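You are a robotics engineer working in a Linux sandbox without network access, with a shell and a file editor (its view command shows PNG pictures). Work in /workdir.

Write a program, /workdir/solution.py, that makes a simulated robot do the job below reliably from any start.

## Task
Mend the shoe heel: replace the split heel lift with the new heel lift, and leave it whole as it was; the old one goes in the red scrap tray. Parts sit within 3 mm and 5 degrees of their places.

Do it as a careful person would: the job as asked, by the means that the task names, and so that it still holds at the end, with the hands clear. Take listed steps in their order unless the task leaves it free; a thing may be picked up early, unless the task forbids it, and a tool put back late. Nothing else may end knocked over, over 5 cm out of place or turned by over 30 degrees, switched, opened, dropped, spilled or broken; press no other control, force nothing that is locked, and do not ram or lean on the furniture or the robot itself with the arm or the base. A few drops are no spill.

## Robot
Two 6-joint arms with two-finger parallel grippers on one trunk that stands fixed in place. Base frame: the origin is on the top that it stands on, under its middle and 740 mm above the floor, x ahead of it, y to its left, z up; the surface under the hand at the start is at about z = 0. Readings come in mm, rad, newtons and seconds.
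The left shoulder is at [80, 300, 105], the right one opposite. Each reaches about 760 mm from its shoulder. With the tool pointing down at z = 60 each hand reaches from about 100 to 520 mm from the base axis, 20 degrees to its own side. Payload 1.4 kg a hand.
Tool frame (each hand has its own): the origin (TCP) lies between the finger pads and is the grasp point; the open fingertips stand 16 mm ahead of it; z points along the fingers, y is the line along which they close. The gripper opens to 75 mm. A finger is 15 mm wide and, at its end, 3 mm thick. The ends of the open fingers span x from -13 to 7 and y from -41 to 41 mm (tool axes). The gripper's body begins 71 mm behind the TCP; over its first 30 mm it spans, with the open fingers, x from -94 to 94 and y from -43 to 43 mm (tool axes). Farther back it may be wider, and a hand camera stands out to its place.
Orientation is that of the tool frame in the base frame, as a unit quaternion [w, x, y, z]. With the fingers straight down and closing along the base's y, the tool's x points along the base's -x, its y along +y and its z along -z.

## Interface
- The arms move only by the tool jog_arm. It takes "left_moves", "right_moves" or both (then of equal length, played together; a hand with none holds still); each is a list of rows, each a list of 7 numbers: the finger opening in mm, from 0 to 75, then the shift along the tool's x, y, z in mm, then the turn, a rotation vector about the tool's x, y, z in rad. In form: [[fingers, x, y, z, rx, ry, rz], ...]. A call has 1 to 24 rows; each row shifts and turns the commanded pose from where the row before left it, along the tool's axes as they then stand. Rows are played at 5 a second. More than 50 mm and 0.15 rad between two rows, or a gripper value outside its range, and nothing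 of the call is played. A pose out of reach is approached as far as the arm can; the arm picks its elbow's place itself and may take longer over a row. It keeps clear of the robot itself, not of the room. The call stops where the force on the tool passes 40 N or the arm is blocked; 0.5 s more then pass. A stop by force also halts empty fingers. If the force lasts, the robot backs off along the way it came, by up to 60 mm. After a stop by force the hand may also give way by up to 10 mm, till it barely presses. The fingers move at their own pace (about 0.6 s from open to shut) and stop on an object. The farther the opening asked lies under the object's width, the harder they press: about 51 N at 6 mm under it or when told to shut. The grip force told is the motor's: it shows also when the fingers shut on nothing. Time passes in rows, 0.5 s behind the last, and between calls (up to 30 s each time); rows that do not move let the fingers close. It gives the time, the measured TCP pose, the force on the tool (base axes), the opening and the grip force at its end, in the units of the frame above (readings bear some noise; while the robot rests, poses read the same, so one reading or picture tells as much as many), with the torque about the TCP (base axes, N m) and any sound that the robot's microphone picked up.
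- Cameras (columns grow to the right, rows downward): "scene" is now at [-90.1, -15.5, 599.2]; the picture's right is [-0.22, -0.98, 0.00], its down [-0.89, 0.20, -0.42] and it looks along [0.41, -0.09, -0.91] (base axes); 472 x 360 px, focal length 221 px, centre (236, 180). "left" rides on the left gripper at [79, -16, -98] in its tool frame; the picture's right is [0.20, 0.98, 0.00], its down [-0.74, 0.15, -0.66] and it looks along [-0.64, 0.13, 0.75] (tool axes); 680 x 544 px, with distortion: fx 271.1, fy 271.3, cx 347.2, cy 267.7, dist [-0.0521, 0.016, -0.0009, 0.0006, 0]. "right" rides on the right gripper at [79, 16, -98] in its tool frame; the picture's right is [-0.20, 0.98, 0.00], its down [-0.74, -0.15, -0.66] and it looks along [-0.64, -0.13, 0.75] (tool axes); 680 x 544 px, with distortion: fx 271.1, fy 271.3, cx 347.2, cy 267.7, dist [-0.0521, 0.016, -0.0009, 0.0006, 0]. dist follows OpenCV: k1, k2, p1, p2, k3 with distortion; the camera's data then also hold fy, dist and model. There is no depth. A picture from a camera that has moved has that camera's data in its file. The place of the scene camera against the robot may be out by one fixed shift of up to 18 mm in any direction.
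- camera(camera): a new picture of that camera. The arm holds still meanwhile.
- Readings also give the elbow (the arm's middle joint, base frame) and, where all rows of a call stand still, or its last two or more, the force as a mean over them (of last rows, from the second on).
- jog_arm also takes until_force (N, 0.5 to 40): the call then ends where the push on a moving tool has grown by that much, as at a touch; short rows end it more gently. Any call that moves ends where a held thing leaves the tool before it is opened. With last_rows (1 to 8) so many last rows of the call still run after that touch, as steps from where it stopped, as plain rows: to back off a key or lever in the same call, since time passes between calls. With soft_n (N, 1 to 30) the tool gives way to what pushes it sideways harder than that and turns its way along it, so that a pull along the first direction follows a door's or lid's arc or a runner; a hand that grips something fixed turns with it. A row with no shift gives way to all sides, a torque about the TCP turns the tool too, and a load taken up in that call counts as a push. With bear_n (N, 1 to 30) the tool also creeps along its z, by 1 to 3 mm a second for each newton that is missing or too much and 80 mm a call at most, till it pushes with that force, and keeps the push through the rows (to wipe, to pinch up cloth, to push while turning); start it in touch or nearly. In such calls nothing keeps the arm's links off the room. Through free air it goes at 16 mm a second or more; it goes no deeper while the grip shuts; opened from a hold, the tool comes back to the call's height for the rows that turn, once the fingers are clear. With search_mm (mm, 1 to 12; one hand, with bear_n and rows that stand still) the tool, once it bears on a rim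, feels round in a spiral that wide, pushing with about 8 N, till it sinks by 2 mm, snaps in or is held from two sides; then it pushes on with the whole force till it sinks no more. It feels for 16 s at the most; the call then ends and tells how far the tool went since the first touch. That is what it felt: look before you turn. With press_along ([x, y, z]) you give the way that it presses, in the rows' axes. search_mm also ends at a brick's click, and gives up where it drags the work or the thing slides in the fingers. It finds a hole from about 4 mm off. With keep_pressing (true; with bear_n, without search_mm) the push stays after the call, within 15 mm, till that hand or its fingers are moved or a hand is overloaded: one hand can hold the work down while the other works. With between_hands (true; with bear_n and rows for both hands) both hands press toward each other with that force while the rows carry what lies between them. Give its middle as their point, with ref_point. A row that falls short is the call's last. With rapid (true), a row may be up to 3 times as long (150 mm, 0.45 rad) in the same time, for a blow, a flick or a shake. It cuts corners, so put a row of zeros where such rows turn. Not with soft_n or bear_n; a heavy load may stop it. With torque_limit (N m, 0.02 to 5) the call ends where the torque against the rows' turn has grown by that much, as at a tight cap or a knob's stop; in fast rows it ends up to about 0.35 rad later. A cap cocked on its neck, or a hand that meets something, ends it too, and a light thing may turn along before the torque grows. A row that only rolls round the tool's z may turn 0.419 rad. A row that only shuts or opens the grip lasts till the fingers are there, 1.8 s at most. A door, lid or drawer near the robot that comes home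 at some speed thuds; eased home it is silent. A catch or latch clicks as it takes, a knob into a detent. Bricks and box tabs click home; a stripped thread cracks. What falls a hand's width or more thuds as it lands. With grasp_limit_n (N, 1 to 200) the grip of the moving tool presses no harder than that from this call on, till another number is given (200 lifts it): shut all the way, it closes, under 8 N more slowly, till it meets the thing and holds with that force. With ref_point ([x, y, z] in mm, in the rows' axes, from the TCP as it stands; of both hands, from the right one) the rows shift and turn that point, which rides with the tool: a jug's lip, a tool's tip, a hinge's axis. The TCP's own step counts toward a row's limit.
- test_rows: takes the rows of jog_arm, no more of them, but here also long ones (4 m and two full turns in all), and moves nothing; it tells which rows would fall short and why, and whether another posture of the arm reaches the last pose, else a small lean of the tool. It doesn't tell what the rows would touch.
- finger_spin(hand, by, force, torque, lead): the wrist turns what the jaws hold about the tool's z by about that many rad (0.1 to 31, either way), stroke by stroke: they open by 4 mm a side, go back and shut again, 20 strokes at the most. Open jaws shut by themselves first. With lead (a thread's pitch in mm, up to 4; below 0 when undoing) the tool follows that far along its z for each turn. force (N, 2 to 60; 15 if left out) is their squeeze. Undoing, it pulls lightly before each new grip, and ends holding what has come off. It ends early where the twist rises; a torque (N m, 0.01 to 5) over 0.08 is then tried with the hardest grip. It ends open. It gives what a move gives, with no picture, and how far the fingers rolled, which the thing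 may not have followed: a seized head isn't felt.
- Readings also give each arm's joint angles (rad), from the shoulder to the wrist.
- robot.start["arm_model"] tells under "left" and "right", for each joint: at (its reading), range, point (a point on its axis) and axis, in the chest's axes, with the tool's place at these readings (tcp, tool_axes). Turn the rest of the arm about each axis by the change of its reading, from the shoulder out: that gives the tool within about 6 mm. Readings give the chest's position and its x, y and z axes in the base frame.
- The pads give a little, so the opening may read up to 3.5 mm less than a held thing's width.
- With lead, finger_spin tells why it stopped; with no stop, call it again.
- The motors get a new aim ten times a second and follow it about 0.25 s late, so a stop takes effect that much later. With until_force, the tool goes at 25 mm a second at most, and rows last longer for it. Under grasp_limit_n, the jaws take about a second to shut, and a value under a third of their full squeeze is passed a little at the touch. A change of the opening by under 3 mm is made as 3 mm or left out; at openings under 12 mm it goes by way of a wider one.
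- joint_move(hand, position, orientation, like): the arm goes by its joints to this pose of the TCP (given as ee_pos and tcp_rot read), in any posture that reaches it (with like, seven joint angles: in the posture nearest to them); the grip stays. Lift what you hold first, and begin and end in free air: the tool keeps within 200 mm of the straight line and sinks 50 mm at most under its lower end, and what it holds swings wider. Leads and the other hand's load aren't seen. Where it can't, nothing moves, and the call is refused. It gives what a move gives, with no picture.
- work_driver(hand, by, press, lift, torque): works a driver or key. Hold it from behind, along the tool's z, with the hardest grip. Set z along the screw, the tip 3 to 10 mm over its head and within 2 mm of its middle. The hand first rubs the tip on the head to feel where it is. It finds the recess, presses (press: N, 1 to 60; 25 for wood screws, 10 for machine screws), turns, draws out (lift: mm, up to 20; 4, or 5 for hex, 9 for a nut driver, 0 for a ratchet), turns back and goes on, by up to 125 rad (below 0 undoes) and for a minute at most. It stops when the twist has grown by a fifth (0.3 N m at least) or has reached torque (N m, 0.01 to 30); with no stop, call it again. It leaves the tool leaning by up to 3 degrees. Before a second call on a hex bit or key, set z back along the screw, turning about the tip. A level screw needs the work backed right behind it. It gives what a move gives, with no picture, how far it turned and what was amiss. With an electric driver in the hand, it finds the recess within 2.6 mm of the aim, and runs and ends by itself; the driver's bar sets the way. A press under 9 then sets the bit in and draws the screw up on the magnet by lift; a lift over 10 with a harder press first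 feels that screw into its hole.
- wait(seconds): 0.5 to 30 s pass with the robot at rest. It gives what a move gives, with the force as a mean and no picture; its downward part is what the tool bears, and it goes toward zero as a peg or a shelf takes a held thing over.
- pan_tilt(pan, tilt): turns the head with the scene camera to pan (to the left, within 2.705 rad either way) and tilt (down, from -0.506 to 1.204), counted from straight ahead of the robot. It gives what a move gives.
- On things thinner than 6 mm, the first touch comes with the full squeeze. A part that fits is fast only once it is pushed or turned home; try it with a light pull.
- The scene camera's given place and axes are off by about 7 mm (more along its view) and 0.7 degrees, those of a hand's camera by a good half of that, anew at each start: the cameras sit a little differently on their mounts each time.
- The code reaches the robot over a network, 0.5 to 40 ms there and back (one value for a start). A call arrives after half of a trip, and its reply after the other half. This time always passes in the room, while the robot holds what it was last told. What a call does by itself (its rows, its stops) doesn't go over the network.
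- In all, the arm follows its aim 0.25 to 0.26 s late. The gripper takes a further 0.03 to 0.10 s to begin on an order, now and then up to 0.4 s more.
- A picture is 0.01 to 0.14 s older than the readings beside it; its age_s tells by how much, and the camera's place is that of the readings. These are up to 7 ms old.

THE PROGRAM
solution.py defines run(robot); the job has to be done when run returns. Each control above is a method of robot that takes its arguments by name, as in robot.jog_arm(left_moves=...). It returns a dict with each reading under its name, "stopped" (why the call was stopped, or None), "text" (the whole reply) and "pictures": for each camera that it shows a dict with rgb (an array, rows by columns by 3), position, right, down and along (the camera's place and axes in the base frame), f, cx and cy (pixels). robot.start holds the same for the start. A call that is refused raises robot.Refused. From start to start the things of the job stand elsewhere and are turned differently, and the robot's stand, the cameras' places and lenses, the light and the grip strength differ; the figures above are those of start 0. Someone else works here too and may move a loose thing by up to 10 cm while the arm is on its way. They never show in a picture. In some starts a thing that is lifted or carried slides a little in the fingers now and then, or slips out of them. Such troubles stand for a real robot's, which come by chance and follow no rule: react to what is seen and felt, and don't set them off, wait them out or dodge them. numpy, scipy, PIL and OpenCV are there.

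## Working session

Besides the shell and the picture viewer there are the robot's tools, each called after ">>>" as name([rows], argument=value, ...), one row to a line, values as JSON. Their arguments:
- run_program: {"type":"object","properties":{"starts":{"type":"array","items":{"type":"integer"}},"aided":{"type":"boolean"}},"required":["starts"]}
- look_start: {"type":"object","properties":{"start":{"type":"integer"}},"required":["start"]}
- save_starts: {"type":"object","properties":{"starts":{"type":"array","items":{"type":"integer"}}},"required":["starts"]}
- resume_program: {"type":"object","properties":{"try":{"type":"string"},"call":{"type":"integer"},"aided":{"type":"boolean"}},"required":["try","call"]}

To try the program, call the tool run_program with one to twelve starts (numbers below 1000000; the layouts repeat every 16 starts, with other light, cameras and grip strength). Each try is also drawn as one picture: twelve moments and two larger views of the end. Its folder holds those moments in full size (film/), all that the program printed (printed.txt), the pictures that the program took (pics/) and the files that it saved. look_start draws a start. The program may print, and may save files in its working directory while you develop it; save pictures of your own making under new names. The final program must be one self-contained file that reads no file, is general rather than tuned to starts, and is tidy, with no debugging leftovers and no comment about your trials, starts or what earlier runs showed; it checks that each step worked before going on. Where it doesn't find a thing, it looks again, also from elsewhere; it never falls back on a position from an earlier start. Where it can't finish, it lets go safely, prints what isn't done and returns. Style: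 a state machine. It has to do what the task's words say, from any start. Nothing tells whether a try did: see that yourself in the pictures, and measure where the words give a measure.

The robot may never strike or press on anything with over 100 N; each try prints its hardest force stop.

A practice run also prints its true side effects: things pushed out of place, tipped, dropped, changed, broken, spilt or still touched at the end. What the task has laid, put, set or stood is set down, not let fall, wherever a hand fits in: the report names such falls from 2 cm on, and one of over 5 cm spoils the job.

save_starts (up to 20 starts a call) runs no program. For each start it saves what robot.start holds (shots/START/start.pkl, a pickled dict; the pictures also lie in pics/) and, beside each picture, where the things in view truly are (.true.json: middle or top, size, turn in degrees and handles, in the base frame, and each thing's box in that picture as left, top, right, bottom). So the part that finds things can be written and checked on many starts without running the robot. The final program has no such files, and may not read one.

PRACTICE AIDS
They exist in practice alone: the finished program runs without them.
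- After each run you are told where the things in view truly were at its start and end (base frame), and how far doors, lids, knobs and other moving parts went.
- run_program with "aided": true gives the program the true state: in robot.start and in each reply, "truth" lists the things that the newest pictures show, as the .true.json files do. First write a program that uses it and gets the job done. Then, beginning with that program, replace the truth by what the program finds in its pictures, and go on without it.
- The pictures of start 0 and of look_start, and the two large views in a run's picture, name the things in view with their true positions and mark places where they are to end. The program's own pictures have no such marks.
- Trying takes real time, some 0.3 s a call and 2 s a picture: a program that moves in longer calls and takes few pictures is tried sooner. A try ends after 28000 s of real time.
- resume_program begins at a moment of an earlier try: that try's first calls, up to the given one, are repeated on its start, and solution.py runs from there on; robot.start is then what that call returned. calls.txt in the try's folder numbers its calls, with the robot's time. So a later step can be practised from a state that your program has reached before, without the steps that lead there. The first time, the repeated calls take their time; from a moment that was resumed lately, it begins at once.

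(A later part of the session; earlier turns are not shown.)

>>> run_program(starts=[259,260,261,262,263,265,266,267,268,269,271,274])

```text
start 259: the program ran to its end; ended at 339 s after 226 calls; force stops 0; side effects: none; picture: runs/071_start259/film.png
truly, at the start (base frame, mm): new heel lift middle [187.0, 155.0, 6.0], turned -6.0 degrees; sound heel lift middle [250.0, 71.0, 120.0], turned -90.0 degrees; rubber heel tip middle [250.0, 70.0, 132.0], turned -90.0 degrees; split heel lift middle [250.0, 71.0, 108.0], turned -90.0 degrees; red scrap tray top [320.0, -300.0, 4.0], turned -90.0 degrees; red scrap tray middle [320.0, -300.0, 15.0], turned -90.0 degrees; narrow heel lift middle [312.0, 350.0, 22.0], turned 0.0 degrees; lift board middle [310.0, 300.0, 8.0], turned -90.0 degrees; leaflet middle [588.0, 236.0, 133.0], turned -81.0 degrees; mended loafer middle [578.0, -387.0, 44.0], turned -82.0 degrees; mended loafer middle [682.0, -373.0, 44.0], turned -82.0 degrees
truly, at the end (base frame, mm): new heel lift middle [250.0, 71.0, 108.0], turned -90.0 degrees; sound heel lift middle [250.0, 70.0, 120.0], turned -90.0 degrees; rubber heel tip middle [250.0, 70.0, 132.0], turned -89.0 degrees; split heel lift middle [319.0, -302.0, 10.0], turned 178.0 degrees; red scrap tray top [320.0, -300.0, 4.0], turned -90.0 degrees; narrow heel lift middle [312.0, 350.0, 22.0], turned 0.0 degrees
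The heel is mended and the split lift lies in the tray.

start 260: the program ran to its end; ended at 389 s after 262 calls; force stops 0; side effects: none; picture: runs/071_start260/film.png
truly, at the start (base frame, mm): new heel lift middle [184.0, 164.0, 6.0], turned -144.0 degrees; sound heel lift middle [250.0, 71.0, 120.0], turned -90.0 degrees; rubber heel tip middle [250.0, 70.0, 132.0], turned -90.0 degrees; split heel lift middle [250.0, 71.0, 108.0], turned -90.0 degrees; red scrap tray top [320.0, -300.0, 4.0], turned -90.0 degrees; red scrap tray middle [320.0, -300.0, 15.0], turned -90.0 degrees; narrow heel lift middle [312.0, 350.0, 22.0], turned 0.0 degrees; lift board middle [310.0, 300.0, 8.0], turned -90.0 degrees; leaflet middle [585.0, 238.0, 133.0], turned -94.0 degrees; mended loafer middle [578.0, -387.0, 44.0], turned -82.0 degrees; mended loafer middle [682.0, -373.0, 44.0], turned -82.0 degrees
truly, at the end (base frame, mm): new heel lift middle [249.0, 71.0, 108.0], turned -90.0 degrees; sound heel lift middle [251.0, 71.0, 120.0], turned -90.0 degrees; rubber heel tip middle [250.0, 70.0, 132.0], turned -89.0 degrees; split heel lift middle [317.0, -303.0, 10.0], turned 178.0 degrees; red scrap tray top [320.0, -300.0, 4.0], turned -90.0 degrees; narrow heel lift middle [311.0, 350.0, 22.0], turned 0.0 degrees; lift board middle [310.0, 300.0, 8.0], turned -90.0 degrees
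park: the rubber heel tip slipped out of the fingers
put_on: the rubber heel tip slipped out of the fingers
The heel is mended and the split lift lies in the tray.

start 261: the program ran to its end; ended at 324 s after 205 calls; force stops 0; side effects: none; picture: runs/071_start261/film.png
truly, at the start (base frame, mm): new heel lift middle [246.0, 182.0, 16.0], turned 16.0 degrees; sound heel lift middle [150.0, 21.0, 120.0], turned -90.0 degrees; rubber heel tip middle [150.0, 20.0, 132.0], turned -90.0 degrees; split heel lift middle [150.0, 21.0, 108.0], turned -90.0 degrees; red scrap tray top [220.0, -350.0, 4.0], turned -90.0 degrees; narrow heel lift middle [196.0, 294.0, 22.0], turned 6.0 degrees; lift board middle [199.0, 245.0, 8.0], turned -84.0 degrees; leaflet middle [475.0, 347.0, 133.0], turned -96.0 degrees; mended loafer middle [478.0, -437.0, 44.0], turned -82.0 degrees; red scrap tray middle [220.0, -350.0, 15.0], turned -90.0 degrees; mended loafer middle [582.0, -423.0, 44.0], turned -82.0 degrees
truly, at the end (base frame, mm): new heel lift middle [150.0, 21.0, 108.0], turned -90.0 degrees; sound heel lift middle [150.0, 20.0, 120.0], turned -90.0 degrees; rubber heel tip middle [150.0, 20.0, 132.0], turned -89.0 degrees; split heel lift middle [214.0, -353.0, 10.0], turned -157.0 degrees; red scrap tray top [220.0, -350.0, 4.0], turned -90.0 degrees; red scrap tray middle [220.0, -350.0, 15.0], turned -90.0 degrees; narrow heel lift middle [195.0, 295.0, 22.0], turned 6.0 degrees; lift board middle [199.0, 245.0, 8.0], turned -84.0 degrees
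The heel is mended and the split lift lies in the tray.

start 262: the program ran to its end; ended at 336 s after 213 calls; force stops 0; side effects: none; picture: runs/071_start262/film.png
truly, at the start (base frame, mm): new heel lift middle [371.0, 175.0, 10.0], turned 174.0 degrees; sound heel lift middle [200.0, 21.0, 120.0], turned -90.0 degrees; rubber heel tip middle [200.0, 20.0, 132.0], turned -90.0 degrees; split heel lift middle [200.0, 21.0, 108.0], turned -90.0 degrees; red scrap tray top [270.0, -350.0, 4.0], turned -90.0 degrees; red scrap tray middle [270.0, -350.0, 15.0], turned -90.0 degrees; narrow heel lift middle [252.0, 200.0, 22.0], turned 36.0 degrees; leaflet middle [569.0, 178.0, 133.0], turned -82.0 degrees; lift board middle [281.0, 159.0, 8.0], turned -54.0 degrees; mended loafer middle [528.0, -437.0, 44.0], turned -82.0 degrees; mended loafer middle [632.0, -423.0, 44.0], turned -82.0 degrees
truly, at the end (base frame, mm): new heel lift middle [200.0, 21.0, 108.0], turned -90.0 degrees; sound heel lift middle [199.0, 20.0, 120.0], turned -90.0 degrees; rubber heel tip middle [200.0, 20.0, 132.0], turned -90.0 degrees; split heel lift middle [271.0, -355.0, 10.0], turned 165.0 degrees; red scrap tray top [270.0, -350.0, 4.0], turned -90.0 degrees; red scrap tray middle [270.0, -350.0, 15.0], turned -90.0 degrees
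The heel is mended and the split lift lies in the tray.

start 263: the program ran to its end; ended at 291 s after 197 calls; force stops 0; side effects: none; picture: runs/071_start263/film.png
truly, at the start (base frame, mm): new heel lift middle [261.0, 258.0, 6.0], turned -68.0 degrees; sound heel lift middle [200.0, 71.0, 120.0], turned -90.0 degrees; rubber heel tip middle [200.0, 70.0, 132.0], turned -90.0 degrees; split heel lift middle [200.0, 71.0, 108.0], turned -90.0 degrees; red scrap tray top [270.0, -300.0, 4.0], turned -90.0 degrees; leaflet middle [541.0, 242.0, 133.0], turned -87.0 degrees; red scrap tray middle [270.0, -300.0, 15.0], turned -90.0 degrees; mended loafer middle [528.0, -387.0, 44.0], turned -82.0 degrees; narrow heel lift middle [239.0, 384.0, 22.0], turned -33.0 degrees; lift board middle [211.0, 343.0, 8.0], turned -123.0 degrees; mended loafer middle [632.0, -373.0, 44.0], turned -82.0 degrees
truly, at the end (base frame, mm): new heel lift middle [200.0, 71.0, 108.0], turned -90.0 degrees; sound heel lift middle [200.0, 71.0, 120.0], turned -89.0 degrees; rubber heel tip middle [200.0, 70.0, 132.0], turned -89.0 degrees; split heel lift middle [266.0, -301.0, 10.0], turned 178.0 degrees; red scrap tray top [270.0, -300.0, 4.0], turned -90.0 degrees; narrow heel lift middle [239.0, 384.0, 22.0], turned -33.0 degrees; lift board middle [211.0, 343.0, 8.0], turned -123.0 degrees; red scrap tray middle [270.0, -300.0, 15.0], turned -90.0 degrees
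The heel is mended and the split lift lies in the tray.

start 265: the program ran to its end; ended at 335 s after 231 calls; force stops 0; side effects: none; picture: runs/071_start265/film.png
truly, at the start (base frame, mm): new heel lift middle [215.0, 220.0, 6.0], turned -91.0 degrees; sound heel lift middle [250.0, 21.0, 120.0], turned -90.0 degrees; rubber heel tip middle [250.0, 20.0, 132.0], turned -90.0 degrees; split heel lift middle [250.0, 21.0, 108.0], turned -90.0 degrees; red scrap tray top [320.0, -350.0, 4.0], turned -90.0 degrees; narrow heel lift middle [312.0, 300.0, 22.0], turned 0.0 degrees; lift board middle [310.0, 250.0, 8.0], turned -90.0 degrees; red scrap tray middle [320.0, -350.0, 15.0], turned -90.0 degrees; leaflet middle [635.0, 338.0, 133.0], turned -87.0 degrees; mended loafer middle [578.0, -437.0, 44.0], turned -82.0 degrees; mended loafer middle [682.0, -423.0, 44.0], turned -82.0 degrees
truly, at the end (base frame, mm): new heel lift middle [251.0, 21.0, 108.0], turned -90.0 degrees; sound heel lift middle [250.0, 21.0, 120.0], turned -90.0 degrees; rubber heel tip middle [250.0, 20.0, 132.0], turned -90.0 degrees; split heel lift middle [322.0, -358.0, 10.0], turned 165.0 degrees; red scrap tray top [320.0, -350.0, 4.0], turned -90.0 degrees; red scrap tray middle [320.0, -350.0, 15.0], turned -90.0 degrees
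put_on: the new heel lift slipped out of the fingers
The heel is mended and the split lift lies in the tray.

start 266: the program ran to its end; ended at 338 s after 219 calls; force stops 0; side effects: none; picture: runs/071_start266/film.png
truly, at the start (base frame, mm): new heel lift middle [403.0, 280.0, 6.0], turned -179.0 degrees; sound heel lift middle [250.0, 71.0, 120.0], turned -90.0 degrees; rubber heel tip middle [250.0, 70.0, 132.0], turned -90.0 degrees; split heel lift middle [250.0, 71.0, 108.0], turned -90.0 degrees; red scrap tray top [320.0, -300.0, 4.0], turned -90.0 degrees; red scrap tray middle [320.0, -300.0, 15.0], turned -90.0 degrees; narrow heel lift middle [312.0, 350.0, 22.0], turned 0.0 degrees; lift board middle [310.0, 300.0, 8.0], turned -90.0 degrees; leaflet middle [568.0, 348.0, 133.0], turned -96.0 degrees; mended loafer middle [578.0, -387.0, 44.0], turned -82.0 degrees; mended loafer middle [682.0, -373.0, 44.0], turned -82.0 degrees
truly, at the end (base frame, mm): new heel lift middle [250.0, 71.0, 108.0], turned -89.0 degrees; sound heel lift middle [249.0, 70.0, 120.0], turned -90.0 degrees; rubber heel tip middle [250.0, 70.0, 132.0], turned -90.0 degrees; split heel lift middle [317.0, -302.0, 10.0], turned -179.0 degrees; red scrap tray top [320.0, -300.0, 4.0], turned -90.0 degrees; narrow heel lift middle [312.0, 350.0, 22.0], turned 0.0 degrees
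The heel is mended and the split lift lies in the tray.

start 267: the program ran to its end; ended at 317 s after 201 calls; force stops 0; side effects: none; picture: runs/071_start267/film.png
truly, at the start (base frame, mm): new heel lift middle [343.0, 168.0, 11.0], turned -6.0 degrees; sound heel lift middle [250.0, 71.0, 120.0], turned -90.0 degrees; rubber heel tip middle [250.0, 70.0, 132.0], turned -90.0 degrees; split heel lift middle [250.0, 71.0, 108.0], turned -90.0 degrees; red scrap tray top [320.0, -300.0, 4.0], turned -90.0 degrees; red scrap tray middle [320.0, -300.0, 15.0], turned -90.0 degrees; narrow heel lift middle [307.0, 344.0, 22.0], turned -6.0 degrees; lift board middle [300.0, 294.0, 8.0], turned -96.0 degrees; leaflet middle [550.0, 328.0, 133.0], turned -86.0 degrees; mended loafer middle [578.0, -387.0, 44.0], turned -82.0 degrees; mended loafer middle [682.0, -373.0, 44.0], turned -82.0 degrees
truly, at the end (base frame, mm): new heel lift middle [249.0, 71.0, 108.0], turned -90.0 degrees; sound heel lift middle [250.0, 71.0, 120.0], turned -90.0 degrees; rubber heel tip middle [250.0, 70.0, 132.0], turned -90.0 degrees; split heel lift middle [320.0, -302.0, 10.0], turned 178.0 degrees; red scrap tray top [320.0, -300.0, 4.0], turned -90.0 degrees; narrow heel lift middle [307.0, 344.0, 22.0], turned -6.0 degrees; lift board middle [300.0, 294.0, 8.0], turned -96.0 degrees
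put_on: the sound heel lift missed the pins
The heel is mended and the split lift lies in the tray.

start 268: the program ran to its end; ended at 373 s after 231 calls; force stops 0; side effects: none; picture: runs/071_start268/film.png
truly, at the start (base frame, mm): new heel lift middle [248.0, 52.0, 6.0], turned 112.0 degrees; sound heel lift middle [200.0, -29.0, 120.0], turned -90.0 degrees; rubber heel tip middle [200.0, -30.0, 132.0], turned -90.0 degrees; split heel lift middle [200.0, -29.0, 108.0], turned -90.0 degrees; leaflet middle [526.0, 205.0, 133.0], turned -95.0 degrees; narrow heel lift middle [262.0, 250.0, 22.0], turned 0.0 degrees; lift board middle [260.0, 200.0, 8.0], turned -90.0 degrees; red scrap tray middle [270.0, -400.0, 15.0], turned -90.0 degrees; mended loafer middle [528.0, -487.0, 44.0], turned -82.0 degrees; mended loafer middle [632.0, -473.0, 44.0], turned -82.0 degrees
truly, at the end (base frame, mm): new heel lift middle [200.0, -29.0, 108.0], turned -90.0 degrees; sound heel lift middle [200.0, -30.0, 120.0], turned -90.0 degrees; rubber heel tip middle [200.0, -30.0, 132.0], turned -90.0 degrees; split heel lift middle [270.0, -404.0, 10.0], turned 149.0 degrees; red scrap tray top [270.0, -400.0, 4.0], turned -90.0 degrees; red scrap tray middle [270.0, -400.0, 15.0], turned -90.0 degrees
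The heel is mended and the split lift lies in the tray.

start 269: the program ran to its end; ended at 333 s after 213 calls; force stops 0; side effects: none; picture: runs/071_start269/film.png
truly, at the start (base frame, mm): sound heel lift middle [250.0, 71.0, 120.0], turned -90.0 degrees; rubber heel tip middle [250.0, 70.0, 132.0], turned -90.0 degrees; split heel lift middle [250.0, 71.0, 108.0], turned -90.0 degrees; red scrap tray top [320.0, -300.0, 4.0], turned -90.0 degrees; narrow heel lift middle [312.0, 350.0, 22.0], turned 0.0 degrees; red scrap tray middle [320.0, -300.0, 15.0], turned -90.0 degrees; lift board middle [310.0, 300.0, 8.0], turned -90.0 degrees; leaflet middle [543.0, 341.0, 133.0], turned -88.0 degrees; mended loafer middle [578.0, -387.0, 44.0], turned -82.0 degrees; mended loafer middle [682.0, -373.0, 44.0], turned -82.0 degrees
truly, at the end (base frame, mm): new heel lift middle [250.0, 71.0, 108.0], turned -90.0 degrees; sound heel lift middle [250.0, 70.0, 120.0], turned -92.0 degrees; rubber heel tip middle [250.0, 70.0, 132.0], turned -90.0 degrees; split heel lift middle [322.0, -303.0, 10.0], turned -179.0 degrees; red scrap tray top [320.0, -300.0, 4.0], turned -90.0 degrees; narrow heel lift middle [312.0, 350.0, 22.0], turned 0.0 degrees; lift board middle [310.0, 300.0, 8.0], turned -90.0 degrees
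The heel is mended and the split lift lies in the tray.

start 271: the program ran to its end; ended at 345 s after 229 calls; force stops 0; side effects: none; picture: runs/071_start271/film.png
truly, at the start (base frame, mm): new heel lift middle [286.0, 200.0, 6.0], turned -168.0 degrees; sound heel lift middle [250.0, 71.0, 120.0], turned -90.0 degrees; rubber heel tip middle [250.0, 70.0, 132.0], turned -90.0 degrees; split heel lift middle [250.0, 71.0, 108.0], turned -90.0 degrees; red scrap tray top [320.0, -300.0, 4.0], turned -90.0 degrees; red scrap tray middle [320.0, -300.0, 15.0], turned -90.0 degrees; leaflet middle [554.0, 362.0, 133.0], turned -73.0 degrees; lift board middle [289.0, 351.0, 8.0], turned -58.0 degrees; narrow heel lift middle [264.0, 394.0, 22.0], turned 32.0 degrees; mended loafer middle [578.0, -387.0, 44.0], turned -82.0 degrees; mended loafer middle [682.0, -373.0, 44.0], turned -82.0 degrees
truly, at the end (base frame, mm): new heel lift middle [249.0, 71.0, 108.0], turned -90.0 degrees; sound heel lift middle [250.0, 70.0, 120.0], turned -91.0 degrees; rubber heel tip middle [250.0, 70.0, 132.0], turned -90.0 degrees; split heel lift middle [319.0, -307.0, 10.0], turned 177.0 degrees; red scrap tray top [320.0, -300.0, 4.0], turned -90.0 degrees; narrow heel lift middle [264.0, 394.0, 22.0], turned 32.0 degrees; lift board middle [289.0, 351.0, 8.0], turned -58.0 degrees
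pick_up: the new heel lift is not where it was
The heel is mended and the split lift lies in the tray.

start 274: the program ran to its end; ended at 334 s after 213 calls; force stops 0; side effects: none; picture: runs/071_start274/film.png
truly, at the start (base frame, mm): new heel lift middle [195.0, 198.0, 6.0], turned 155.0 degrees; sound heel lift middle [250.0, 71.0, 120.0], turned -90.0 degrees; rubber heel tip middle [250.0, 70.0, 132.0], turned -90.0 degrees; split heel lift middle [250.0, 71.0, 108.0], turned -90.0 degrees; red scrap tray top [320.0, -300.0, 4.0], turned -90.0 degrees; red scrap tray middle [320.0, -300.0, 15.0], turned -90.0 degrees; narrow heel lift middle [312.0, 350.0, 22.0], turned 0.0 degrees; lift board middle [310.0, 300.0, 8.0], turned -90.0 degrees; leaflet middle [607.0, 388.0, 133.0], turned -104.0 degrees; mended loafer middle [578.0, -387.0, 44.0], turned -82.0 degrees; mended loafer middle [682.0, -373.0, 44.0], turned -82.0 degrees
truly, at the end (base frame, mm): new heel lift middle [250.0, 71.0, 108.0], turned -90.0 degrees; sound heel lift middle [250.0, 70.0, 120.0], turned -90.0 degrees; rubber heel tip middle [250.0, 70.0, 132.0], turned -90.0 degrees; split heel lift middle [318.0, -302.0, 10.0], turned 179.0 degrees; red scrap tray top [320.0, -300.0, 4.0], turned -90.0 degrees; narrow heel lift middle [312.0, 350.0, 22.0], turned 0.0 degrees
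The heel is mended and the split lift lies in the tray.
```

View /workdir/runs/071_start260/film.png

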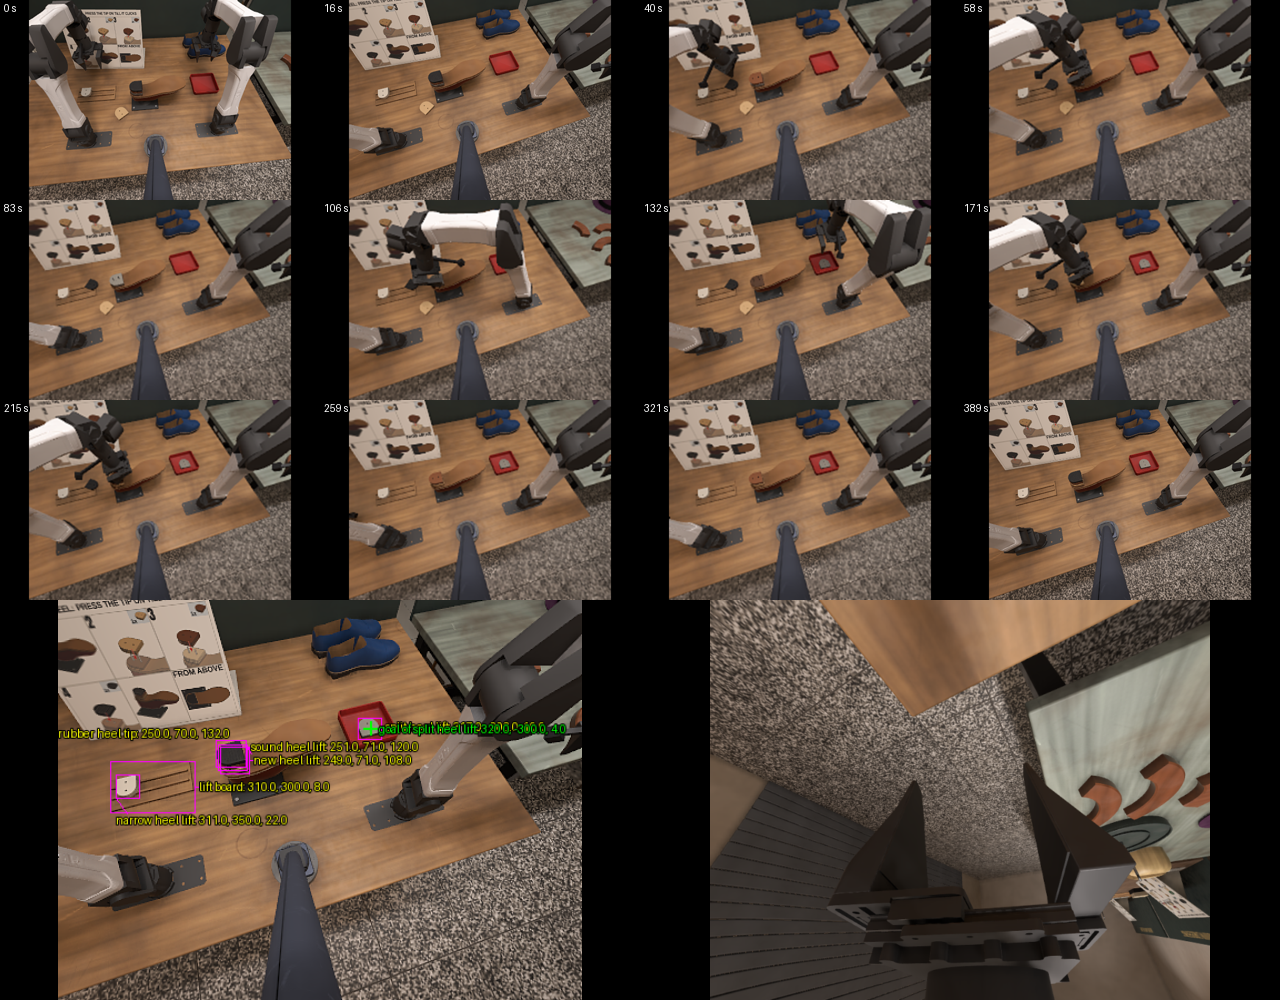

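View /workdir/runs/071_start267/film.png

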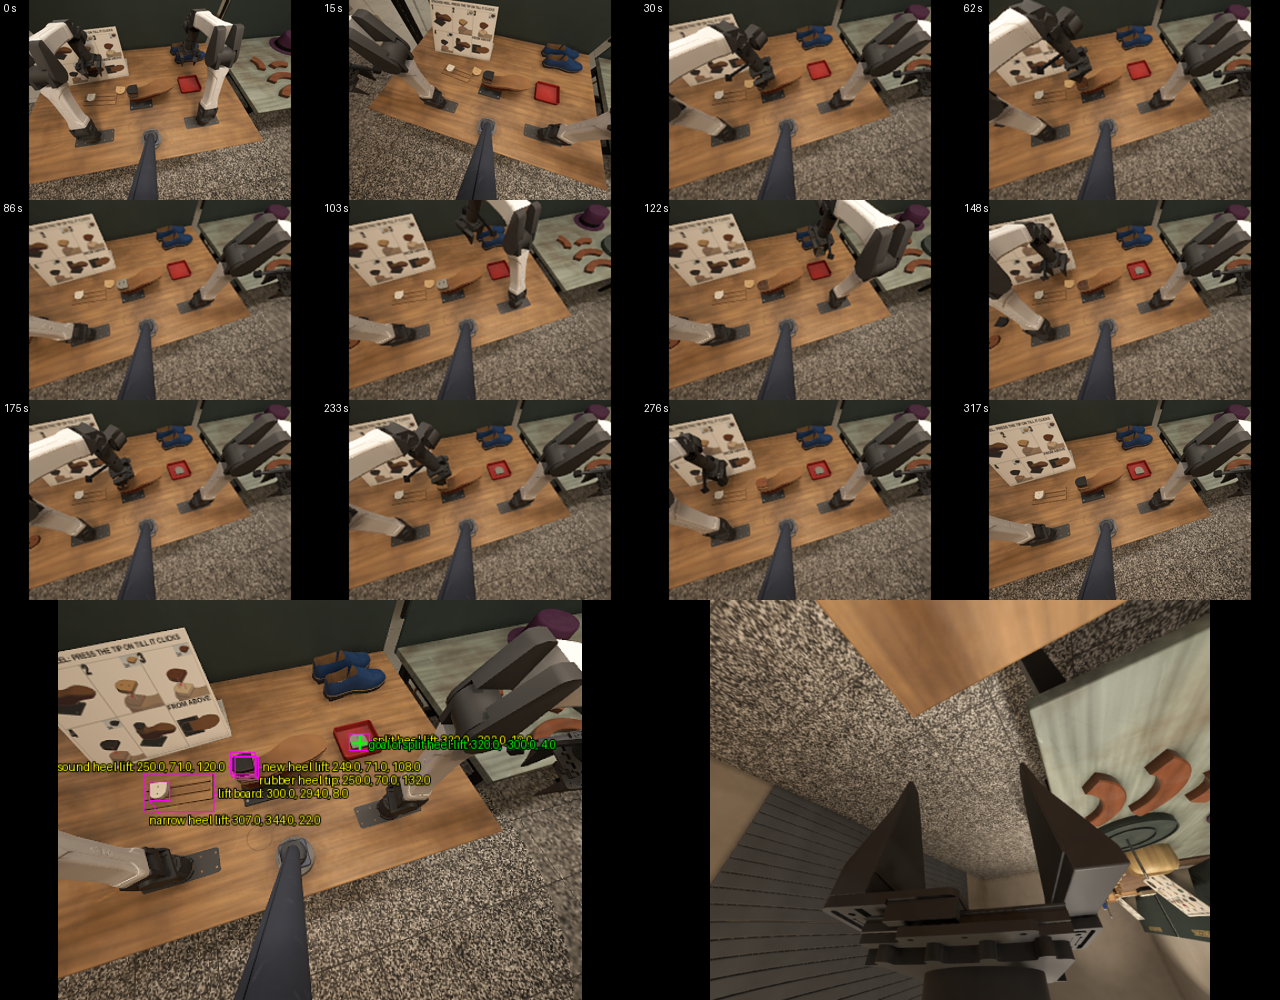

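```bash
cd /workdir; cmp solution.py runs/071_start274/solution.py && echo "same as tested"; grep -nEi "open\(|pickle|truth|debug|TODO|trial|start [0-9]|imwrite|\.save\(|sleep" solution.py; echo "--- prints"; grep -n "print(" solution.py; echo "--- long lines: $(awk 'length>120' solution.py | wc -l)"; python3 - <<'E'
import ast,re
s=open('solution.py').read(); t=ast.parse(s)
names=[n.name for n in ast.walk(t) if isinstance(n,(ast.FunctionDef,ast.ClassDef))]
for n in t.body:
    if isinstance(n,ast.Assign):
        for x in ast.walk(n.targets[0]):
            if isinstance(x,ast.Name): names.append(x.id)
    if isinstance(n,(ast.Import,ast.ImportFrom)): names+=[a.asname or a.name for a in n.names]
print('unused:',[n for n in set(names) if len(re.findall(r'\b'+n+r'\b',s))<2])
E
grep -n "#" solution.py | grep -v -- "-----" | cut -c1-150
```

```text
same as tested
359:        table = table[self.is_open(pixels) & (np.abs(table - WOOD) < [1.0, 0.22, 0.25]).all(axis=1)]
373:    def is_open(self, pixels, border=3):
432:        self.keep = shot.is_open(shot.project(carry(pose, edges[:, 0:3])))
552:        self.open = shot.is_open(pixels)
--- prints
1289:                print(f'{state.__name__}: {trouble}')
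1628:                print(f'inspect: {trouble}')
1790:        print('The heel is mended and the split lift lies in the tray.')
1803:        print('Not done: ' + '; '.join(step for step, is_done in done.items() if not is_done) + '.')
--- long lines: 0
unused: []
97:# A part's origin is on its underside between its holes; x runs to its straight front, z up.
98:# The stand's origin is on the heel seat between the pins, with the same axes.
99:# A tint is brightness, red over green and green over blue, as logarithms against the table's wood;
100:# a part has a lowest and a highest one. Its clarity is the least score with which its outline shows.
101:# An edge point is a row: place, tangent, expected colour step outward (zero: any), rounding radius.
119:# Where the cameras are meant to sit on the tools, and the outline that each sees of its two
120:# fingers: from the outer base over the tip to the inner base, y counted outward from the pad.
128:# Cuts through a finger, which flares into a long fin: z, least x, greatest x, thickness.
132:# How far above a part's underside the fingertips grip it: on the table, and on the heel.
335:# A fit's score is the mean clarity of its edges; marks is that of the edges with a known colour step alone.
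535:# The turns of a part that lies flat, of one that leans, and of one that stands on its straight front or on a side.
541:GLOW = [[0, 0, 0], [0, 0.14, 0.14]]  # how light from the table widens the range of an upright face's tint
721:# For each joint: a run that gets it moving against its friction, and a step too small to be worth making.
724:LEAST_BEND = 0.2  # of the elbow: a straight arm cannot move its hand every way
744:        self.offset = np.zeros(6)  # how far the joints truly are from what their motors read
750:        self.straight = self.home[2] - np.arccos(upper_arm @ forearm)  # the elbow's angle at full stretch
818:        self.aim = None  # the commanded posture, while it is known
941:LOW_THINGS = 30.0  # height of what may lie anywhere on the table
942:SAFE_GAP = 22.0  # room that a travelling hand keeps
943:HAND_SHADE = 1.0  # how much the hand's shadow may darken a tint
951:        self.lying = {}  # loose parts and their poses
952:        self.lost = {}  # parts that are not where they should be, and where they were last
953:        self.upturned = None  # the tip, while its holes face up
957:        self.off_limits = []  # room round the arms' feet that the robot keeps its hands out of
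1002:    # ---- seeing
1073:    # ---- finding the way
1175:    # ---- handling
1256:CLOSE_VIEW, WIDE_VIEW = (200, 260), (270, 230)  # distances of a hand camera from what it looks at
1257:SLANTS = (0, 70, -70, 100, -100)  # degrees by which it turns aside in one search after another
1260:MOST_REPEATS, MOST_STEPS = 5, 120  # of one and the same failure, and of steps in all
1277:        self.shove = None  # the stroke that topples a part which stands on its edge
1278:        self.tried, self.strokes = Counter(), Counter()  # the grips and the strokes since a part was last picked up
1279:        self.misses = 0  # and the searches that came to nothing; a single look counts half
1288:            except Exception as trouble:  # a refused call or a sum that breaks down is a failed step too
1295:    # ---- what is to be done
1391:    # ---- states
```

>>> run_program(starts=[272,275,276,277,278,279,281,282,284,286,289,296])

```text
start 272: the program ran to its end; ended at 294 s after 197 calls; force stops 0; side effects: none; picture: runs/072_start272/film.png
truly, at the start (base frame, mm): new heel lift middle [407.0, 247.0, 6.0], turned 49.0 degrees; sound heel lift middle [250.0, 71.0, 120.0], turned -90.0 degrees; rubber heel tip middle [250.0, 70.0, 132.0], turned -90.0 degrees; split heel lift middle [250.0, 71.0, 108.0], turned -90.0 degrees; red scrap tray top [320.0, -300.0, 4.0], turned -90.0 degrees; red scrap tray middle [320.0, -300.0, 15.0], turned -90.0 degrees; narrow heel lift middle [312.0, 350.0, 22.0], turned 0.0 degrees; lift board middle [310.0, 300.0, 8.0], turned -90.0 degrees; leaflet middle [608.0, 265.0, 133.0], turned -88.0 degrees; mended loafer middle [578.0, -387.0, 44.0], turned -82.0 degrees; mended loafer middle [682.0, -373.0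, 44.0], turned -82.0 degrees
truly, at the end (base frame, mm): new heel lift middle [250.0, 71.0, 108.0], turned -89.0 degrees; sound heel lift middle [250.0, 71.0, 120.0], turned -90.0 degrees; rubber heel tip middle [250.0, 70.0, 132.0], turned -90.0 degrees; split heel lift middle [316.0, -306.0, 10.0], turned 178.0 degrees; red scrap tray top [320.0, -300.0, 4.0], turned -90.0 degrees; narrow heel lift middle [312.0, 350.0, 22.0], turned 0.0 degrees
The heel is mended and the split lift lies in the tray.

start 275: the program ran to its end; ended at 339 s after 227 calls; force stops 0; side effects: none; picture: runs/072_start275/film.png
truly, at the start (base frame, mm): new heel lift middle [187.0, 155.0, 6.0], turned -6.0 degrees; sound heel lift middle [250.0, 71.0, 120.0], turned -90.0 degrees; rubber heel tip middle [250.0, 70.0, 132.0], turned -90.0 degrees; split heel lift middle [250.0, 71.0, 108.0], turned -90.0 degrees; red scrap tray top [320.0, -300.0, 4.0], turned -90.0 degrees; red scrap tray middle [320.0, -300.0, 15.0], turned -90.0 degrees; narrow heel lift middle [312.0, 350.0, 22.0], turned 0.0 degrees; lift board middle [310.0, 300.0, 8.0], turned -90.0 degrees; leaflet middle [588.0, 236.0, 133.0], turned -81.0 degrees; mended loafer middle [578.0, -387.0, 44.0], turned -82.0 degrees; mended loafer middle [682.0, -373.0, 44.0], turned -82.0 degrees
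truly, at the end (base frame, mm): new heel lift middle [251.0, 71.0, 108.0], turned -90.0 degrees; sound heel lift middle [250.0, 71.0, 120.0], turned -90.0 degrees; rubber heel tip middle [250.0, 70.0, 132.0], turned -89.0 degrees; split heel lift middle [319.0, -307.0, 10.0], turned 177.0 degrees; red scrap tray top [320.0, -300.0, 4.0], turned -90.0 degrees; narrow heel lift middle [312.0, 350.0, 22.0], turned 0.0 degrees
The heel is mended and the split lift lies in the tray.

start 276: the program ran to its end; ended at 298 s after 202 calls; force stops 0; side effects: none; picture: runs/072_start276/film.png
truly, at the start (base frame, mm): new heel lift middle [184.0, 164.0, 6.0], turned -144.0 degrees; sound heel lift middle [250.0, 71.0, 120.0], turned -90.0 degrees; rubber heel tip middle [250.0, 70.0, 132.0], turned -90.0 degrees; split heel lift middle [250.0, 71.0, 108.0], turned -90.0 degrees; red scrap tray top [320.0, -300.0, 4.0], turned -90.0 degrees; red scrap tray middle [320.0, -300.0, 15.0], turned -90.0 degrees; narrow heel lift middle [312.0, 350.0, 22.0], turned 0.0 degrees; lift board middle [310.0, 300.0, 8.0], turned -90.0 degrees; leaflet middle [585.0, 238.0, 133.0], turned -94.0 degrees; mended loafer middle [578.0, -387.0, 44.0], turned -82.0 degrees; mended loafer middle [682.0, -373.0, 44.0], turned -82.0 degrees
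truly, at the end (base frame, mm): new heel lift middle [250.0, 71.0, 108.0], turned -90.0 degrees; sound heel lift middle [250.0, 70.0, 120.0], turned -90.0 degrees; rubber heel tip middle [250.0, 70.0, 132.0], turned -90.0 degrees; split heel lift middle [319.0, -303.0, 10.0], turned 178.0 degrees; red scrap tray top [320.0, -300.0, 4.0], turned -90.0 degrees; narrow heel lift middle [312.0, 350.0, 22.0], turned 0.0 degrees; lift board middle [310.0, 300.0, 8.0], turned -90.0 degrees
The heel is mended and the split lift lies in the tray.

start 277: the program ran to its end; ended at 333 s after 205 calls; force stops 0; side effects: none; picture: runs/072_start277/film.png
truly, at the start (base frame, mm): new heel lift middle [246.0, 182.0, 16.0], turned 16.0 degrees; sound heel lift middle [150.0, 21.0, 120.0], turned -90.0 degrees; rubber heel tip middle [150.0, 20.0, 132.0], turned -90.0 degrees; split heel lift middle [150.0, 21.0, 108.0], turned -90.0 degrees; red scrap tray top [220.0, -350.0, 4.0], turned -90.0 degrees; narrow heel lift middle [196.0, 294.0, 22.0], turned 6.0 degrees; lift board middle [199.0, 245.0, 8.0], turned -84.0 degrees; leaflet middle [475.0, 347.0, 133.0], turned -96.0 degrees; mended loafer middle [478.0, -437.0, 44.0], turned -82.0 degrees; red scrap tray middle [220.0, -350.0, 15.0], turned -90.0 degrees; mended loafer middle [582.0, -423.0, 44.0], turned -82.0 degrees
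truly, at the end (base frame, mm): new heel lift middle [151.0, 20.0, 108.0], turned -90.0 degrees; sound heel lift middle [151.0, 21.0, 120.0], turned -90.0 degrees; rubber heel tip middle [150.0, 20.0, 132.0], turned -90.0 degrees; split heel lift middle [218.0, -355.0, 10.0], turned -157.0 degrees; red scrap tray top [220.0, -350.0, 4.0], turned -90.0 degrees; red scrap tray middle [220.0, -350.0, 15.0], turned -90.0 degrees; narrow heel lift middle [196.0, 294.0, 22.0], turned 6.0 degrees; lift board middle [199.0, 245.0, 8.0], turned -84.0 degrees
The heel is mended and the split lift lies in the tray.

start 278: the program ran to its end; ended at 343 s after 221 calls; force stops 0; side effects: none; picture: runs/072_start278/film.png
truly, at the start (base frame, mm): new heel lift middle [371.0, 175.0, 10.0], turned 174.0 degrees; sound heel lift middle [200.0, 21.0, 120.0], turned -90.0 degrees; rubber heel tip middle [200.0, 20.0, 132.0], turned -90.0 degrees; split heel lift middle [200.0, 21.0, 108.0], turned -90.0 degrees; red scrap tray top [270.0, -350.0, 4.0], turned -90.0 degrees; red scrap tray middle [270.0, -350.0, 15.0], turned -90.0 degrees; narrow heel lift middle [252.0, 200.0, 22.0], turned 36.0 degrees; leaflet middle [569.0, 178.0, 133.0], turned -82.0 degrees; lift board middle [281.0, 159.0, 8.0], turned -54.0 degrees; mended loafer middle [528.0, -437.0, 44.0], turned -82.0 degrees; mended loafer middle [632.0, -423.0, 44.0], turned -82.0 degrees
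truly, at the end (base frame, mm): new heel lift middle [200.0, 21.0, 108.0], turned -90.0 degrees; sound heel lift middle [200.0, 21.0, 120.0], turned -90.0 degrees; rubber heel tip middle [200.0, 20.0, 132.0], turned -91.0 degrees; split heel lift middle [268.0, -356.0, 10.0], turned 164.0 degrees; red scrap tray top [270.0, -350.0, 4.0], turned -90.0 degrees; red scrap tray middle [270.0, -350.0, 15.0], turned -90.0 degrees
pick_up: the sound heel lift is not where it was
The heel is mended and the split lift lies in the tray.

start 279: the program ran to its end; ended at 295 s after 195 calls; force stops 0; side effects: none; picture: runs/072_start279/film.png
truly, at the start (base frame, mm): new heel lift middle [261.0, 258.0, 6.0], turned -68.0 degrees; sound heel lift middle [200.0, 71.0, 120.0], turned -90.0 degrees; rubber heel tip middle [200.0, 70.0, 132.0], turned -90.0 degrees; split heel lift middle [200.0, 71.0, 108.0], turned -90.0 degrees; red scrap tray top [270.0, -300.0, 4.0], turned -90.0 degrees; leaflet middle [541.0, 242.0, 133.0], turned -87.0 degrees; red scrap tray middle [270.0, -300.0, 15.0], turned -90.0 degrees; mended loafer middle [528.0, -387.0, 44.0], turned -82.0 degrees; narrow heel lift middle [239.0, 384.0, 22.0], turned -33.0 degrees; lift board middle [211.0, 343.0, 8.0], turned -123.0 degrees; mended loafer middle [632.0, -373.0, 44.0], turned -82.0 degrees
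truly, at the end (base frame, mm): new heel lift middle [200.0, 71.0, 108.0], turned -91.0 degrees; sound heel lift middle [200.0, 71.0, 120.0], turned -90.0 degrees; rubber heel tip middle [200.0, 70.0, 132.0], turned -89.0 degrees; split heel lift middle [266.0, -302.0, 10.0], turned 177.0 degrees; red scrap tray top [270.0, -300.0, 4.0], turned -90.0 degrees; narrow heel lift middle [239.0, 384.0, 22.0], turned -33.0 degrees; lift board middle [211.0, 343.0, 8.0], turned -123.0 degrees; red scrap tray middle [270.0, -300.0, 15.0], turned -90.0 degrees
The heel is mended and the split lift lies in the tray.

start 281: the program ran to its end; ended at 285 s after 195 calls; force stops 0; side effects: none; picture: runs/072_start281/film.png
truly, at the start (base frame, mm): new heel lift middle [215.0, 220.0, 6.0], turned -91.0 degrees; sound heel lift middle [250.0, 21.0, 120.0], turned -90.0 degrees; rubber heel tip middle [250.0, 20.0, 132.0], turned -90.0 degrees; split heel lift middle [250.0, 21.0, 108.0], turned -90.0 degrees; red scrap tray top [320.0, -350.0, 4.0], turned -90.0 degrees; narrow heel lift middle [312.0, 300.0, 22.0], turned 0.0 degrees; lift board middle [310.0, 250.0, 8.0], turned -90.0 degrees; red scrap tray middle [320.0, -350.0, 15.0], turned -90.0 degrees; leaflet middle [635.0, 338.0, 133.0], turned -87.0 degrees; mended loafer middle [578.0, -437.0, 44.0], turned -82.0 degrees; mended loafer middle [682.0, -423.0, 44.0], turned -82.0 degrees
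truly, at the end (base frame, mm): new heel lift middle [250.0, 21.0, 108.0], turned -90.0 degrees; sound heel lift middle [250.0, 21.0, 120.0], turned -90.0 degrees; rubber heel tip middle [250.0, 20.0, 132.0], turned -89.0 degrees; split heel lift middle [322.0, -356.0, 10.0], turned 166.0 degrees; red scrap tray top [320.0, -350.0, 4.0], turned -90.0 degrees; red scrap tray middle [320.0, -350.0, 15.0], turned -90.0 degrees
The heel is mended and the split lift lies in the tray.

start 282: the program ran to its end; ended at 345 s after 224 calls; force stops 0; side effects: none; picture: runs/072_start282/film.png
truly, at the start (base frame, mm): new heel lift middle [403.0, 280.0, 6.0], turned -179.0 degrees; sound heel lift middle [250.0, 71.0, 120.0], turned -90.0 degrees; rubber heel tip middle [250.0, 70.0, 132.0], turned -90.0 degrees; split heel lift middle [250.0, 71.0, 108.0], turned -90.0 degrees; red scrap tray top [320.0, -300.0, 4.0], turned -90.0 degrees; red scrap tray middle [320.0, -300.0, 15.0], turned -90.0 degrees; narrow heel lift middle [312.0, 350.0, 22.0], turned 0.0 degrees; lift board middle [310.0, 300.0, 8.0], turned -90.0 degrees; leaflet middle [568.0, 348.0, 133.0], turned -96.0 degrees; mended loafer middle [578.0, -387.0, 44.0], turned -82.0 degrees; mended loafer middle [682.0, -373.0, 44.0], turned -82.0 degrees
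truly, at the end (base frame, mm): new heel lift middle [251.0, 71.0, 108.0], turned -90.0 degrees; sound heel lift middle [251.0, 70.0, 120.0], turned -90.0 degrees; rubber heel tip middle [250.0, 70.0, 132.0], turned -90.0 degrees; split heel lift middle [320.0, -305.0, 10.0], turned -180.0 degrees; red scrap tray top [320.0, -300.0, 4.0], turned -90.0 degrees; narrow heel lift middle [312.0, 350.0, 22.0], turned 0.0 degrees
The heel is mended and the split lift lies in the tray.

start 284: the program ran to its end; ended at 370 s after 232 calls; force stops 0; side effects: none; picture: runs/072_start284/film.png
truly, at the start (base frame, mm): new heel lift middle [248.0, 52.0, 6.0], turned 112.0 degrees; sound heel lift middle [200.0, -29.0, 120.0], turned -90.0 degrees; rubber heel tip middle [200.0, -30.0, 132.0], turned -90.0 degrees; split heel lift middle [200.0, -29.0, 108.0], turned -90.0 degrees; leaflet middle [526.0, 205.0, 133.0], turned -95.0 degrees; narrow heel lift middle [262.0, 250.0, 22.0], turned 0.0 degrees; lift board middle [260.0, 200.0, 8.0], turned -90.0 degrees; red scrap tray middle [270.0, -400.0, 15.0], turned -90.0 degrees; mended loafer middle [528.0, -487.0, 44.0], turned -82.0 degrees; mended loafer middle [632.0, -473.0, 44.0], turned -82.0 degrees
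truly, at the end (base frame, mm): new heel lift middle [200.0, -29.0, 108.0], turned -90.0 degrees; sound heel lift middle [200.0, -30.0, 120.0], turned -91.0 degrees; rubber heel tip middle [200.0, -30.0, 132.0], turned -90.0 degrees; split heel lift middle [269.0, -402.0, 10.0], turned 150.0 degrees; red scrap tray top [270.0, -400.0, 4.0], turned -90.0 degrees; red scrap tray middle [270.0, -400.0, 15.0], turned -90.0 degrees
The heel is mended and the split lift lies in the tray.

start 286: the program ran to its end; ended at 329 s after 226 calls; force stops 0; side effects: none; picture: runs/072_start286/film.png
truly, at the start (base frame, mm): new heel lift middle [339.0, 242.0, 6.0], turned 54.0 degrees; sound heel lift middle [250.0, 171.0, 120.0], turned -90.0 degrees; rubber heel tip middle [250.0, 170.0, 132.0], turned -90.0 degrees; split heel lift middle [250.0, 171.0, 108.0], turned -90.0 degrees; red scrap tray top [320.0, -200.0, 4.0], turned -90.0 degrees; red scrap tray middle [320.0, -200.0, 15.0], turned -90.0 degrees; lift board middle [310.0, 400.0, 8.0], turned -90.0 degrees; mended loafer middle [578.0, -287.0, 44.0], turned -82.0 degrees; narrow heel lift middle [312.0, 450.0, 22.0], turned 0.0 degrees; leaflet middle [622.0, 354.0, 133.0], turned -100.0 degrees; mended loafer middle [682.0, -273.0, 44.0], turned -82.0 degrees
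truly, at the end (base frame, mm): new heel lift middle [251.0, 171.0, 108.0], turned -90.0 degrees; sound heel lift middle [250.0, 171.0, 120.0], turned -90.0 degrees; rubber heel tip middle [250.0, 170.0, 132.0], turned -90.0 degrees; split heel lift middle [328.0, -202.0, 10.0], turned -159.0 degrees; red scrap tray top [320.0, -200.0, 4.0], turned -90.0 degrees; narrow heel lift middle [312.0, 450.0, 22.0], turned 0.0 degrees; lift board middle [310.0, 400.0, 8.0], turned -90.0 degrees
The heel is mended and the split lift lies in the tray.

start 289: the program ran to its end; ended at 325 s after 210 calls; force stops 0; side effects: none; picture: runs/072_start289/film.png
truly, at the start (base frame, mm): new heel lift middle [216.0, 308.0, 6.0], turned 168.0 degrees; sound heel lift middle [250.0, 171.0, 120.0], turned -90.0 degrees; rubber heel tip middle [250.0, 170.0, 132.0], turned -90.0 degrees; split heel lift middle [250.0, 171.0, 108.0], turned -90.0 degrees; red scrap tray top [320.0, -200.0, 4.0], turned -90.0 degrees; red scrap tray middle [320.0, -200.0, 15.0], turned -90.0 degrees; mended loafer middle [578.0, -287.0, 44.0], turned -82.0 degrees; lift board middle [310.0, 400.0, 8.0], turned -90.0 degrees; narrow heel lift middle [312.0, 450.0, 22.0], turned 0.0 degrees; leaflet middle [520.0, 474.0, 133.0], turned -99.0 degrees; mended loafer middle [682.0, -273.0, 44.0], turned -82.0 degrees
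truly, at the end (base frame, mm): new heel lift middle [250.0, 171.0, 108.0], turned -90.0 degrees; sound heel lift middle [249.0, 171.0, 120.0], turned -90.0 degrees; rubber heel tip middle [250.0, 170.0, 132.0], turned -90.0 degrees; split heel lift middle [334.0, -199.0, 10.0], turned -160.0 degrees; red scrap tray top [320.0, -200.0, 4.0], turned -90.0 degrees; narrow heel lift middle [312.0, 450.0, 22.0], turned 0.0 degrees; lift board middle [310.0, 400.0, 8.0], turned -90.0 degrees
The heel is mended and the split lift lies in the tray.

start 296: the program ran to its end; ended at 395 s after 247 calls; force stops 0; side effects: none; picture: runs/072_start296/film.png
truly, at the start (base frame, mm): new heel lift middle [171.0, 220.0, 12.0], turned 117.0 degrees; sound heel lift middle [250.0, 171.0, 120.0], turned -90.0 degrees; rubber heel tip middle [250.0, 170.0, 132.0], turned -90.0 degrees; split heel lift middle [250.0, 171.0, 108.0], turned -90.0 degrees; red scrap tray top [320.0, -200.0, 4.0], turned -90.0 degrees; leaflet middle [551.0, 323.0, 133.0], turned -109.0 degrees; red scrap tray middle [320.0, -200.0, 15.0], turned -90.0 degrees; lift board middle [310.0, 400.0, 8.0], turned -90.0 degrees; mended loafer middle [578.0, -287.0, 44.0], turned -82.0 degrees; narrow heel lift middle [312.0, 450.0, 22.0], turned 0.0 degrees; mended loafer middle [682.0, -273.0, 44.0], turned -82.0 degrees
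truly, at the end (base frame, mm): new heel lift middle [251.0, 171.0, 108.0], turned -90.0 degrees; sound heel lift middle [250.0, 170.0, 120.0], turned -90.0 degrees; rubber heel tip middle [250.0, 170.0, 132.0], turned -90.0 degrees; split heel lift middle [329.0, -203.0, 10.0], turned -162.0 degrees; red scrap tray top [320.0, -200.0, 4.0], turned -90.0 degrees; narrow heel lift middle [312.0, 450.0, 22.0], turned 0.0 degrees; lift board middle [310.0, 400.0, 8.0], turned -90.0 degrees
draw_out: the new heel lift is not where it was
The heel is mended and the split lift lies in the tray.
```

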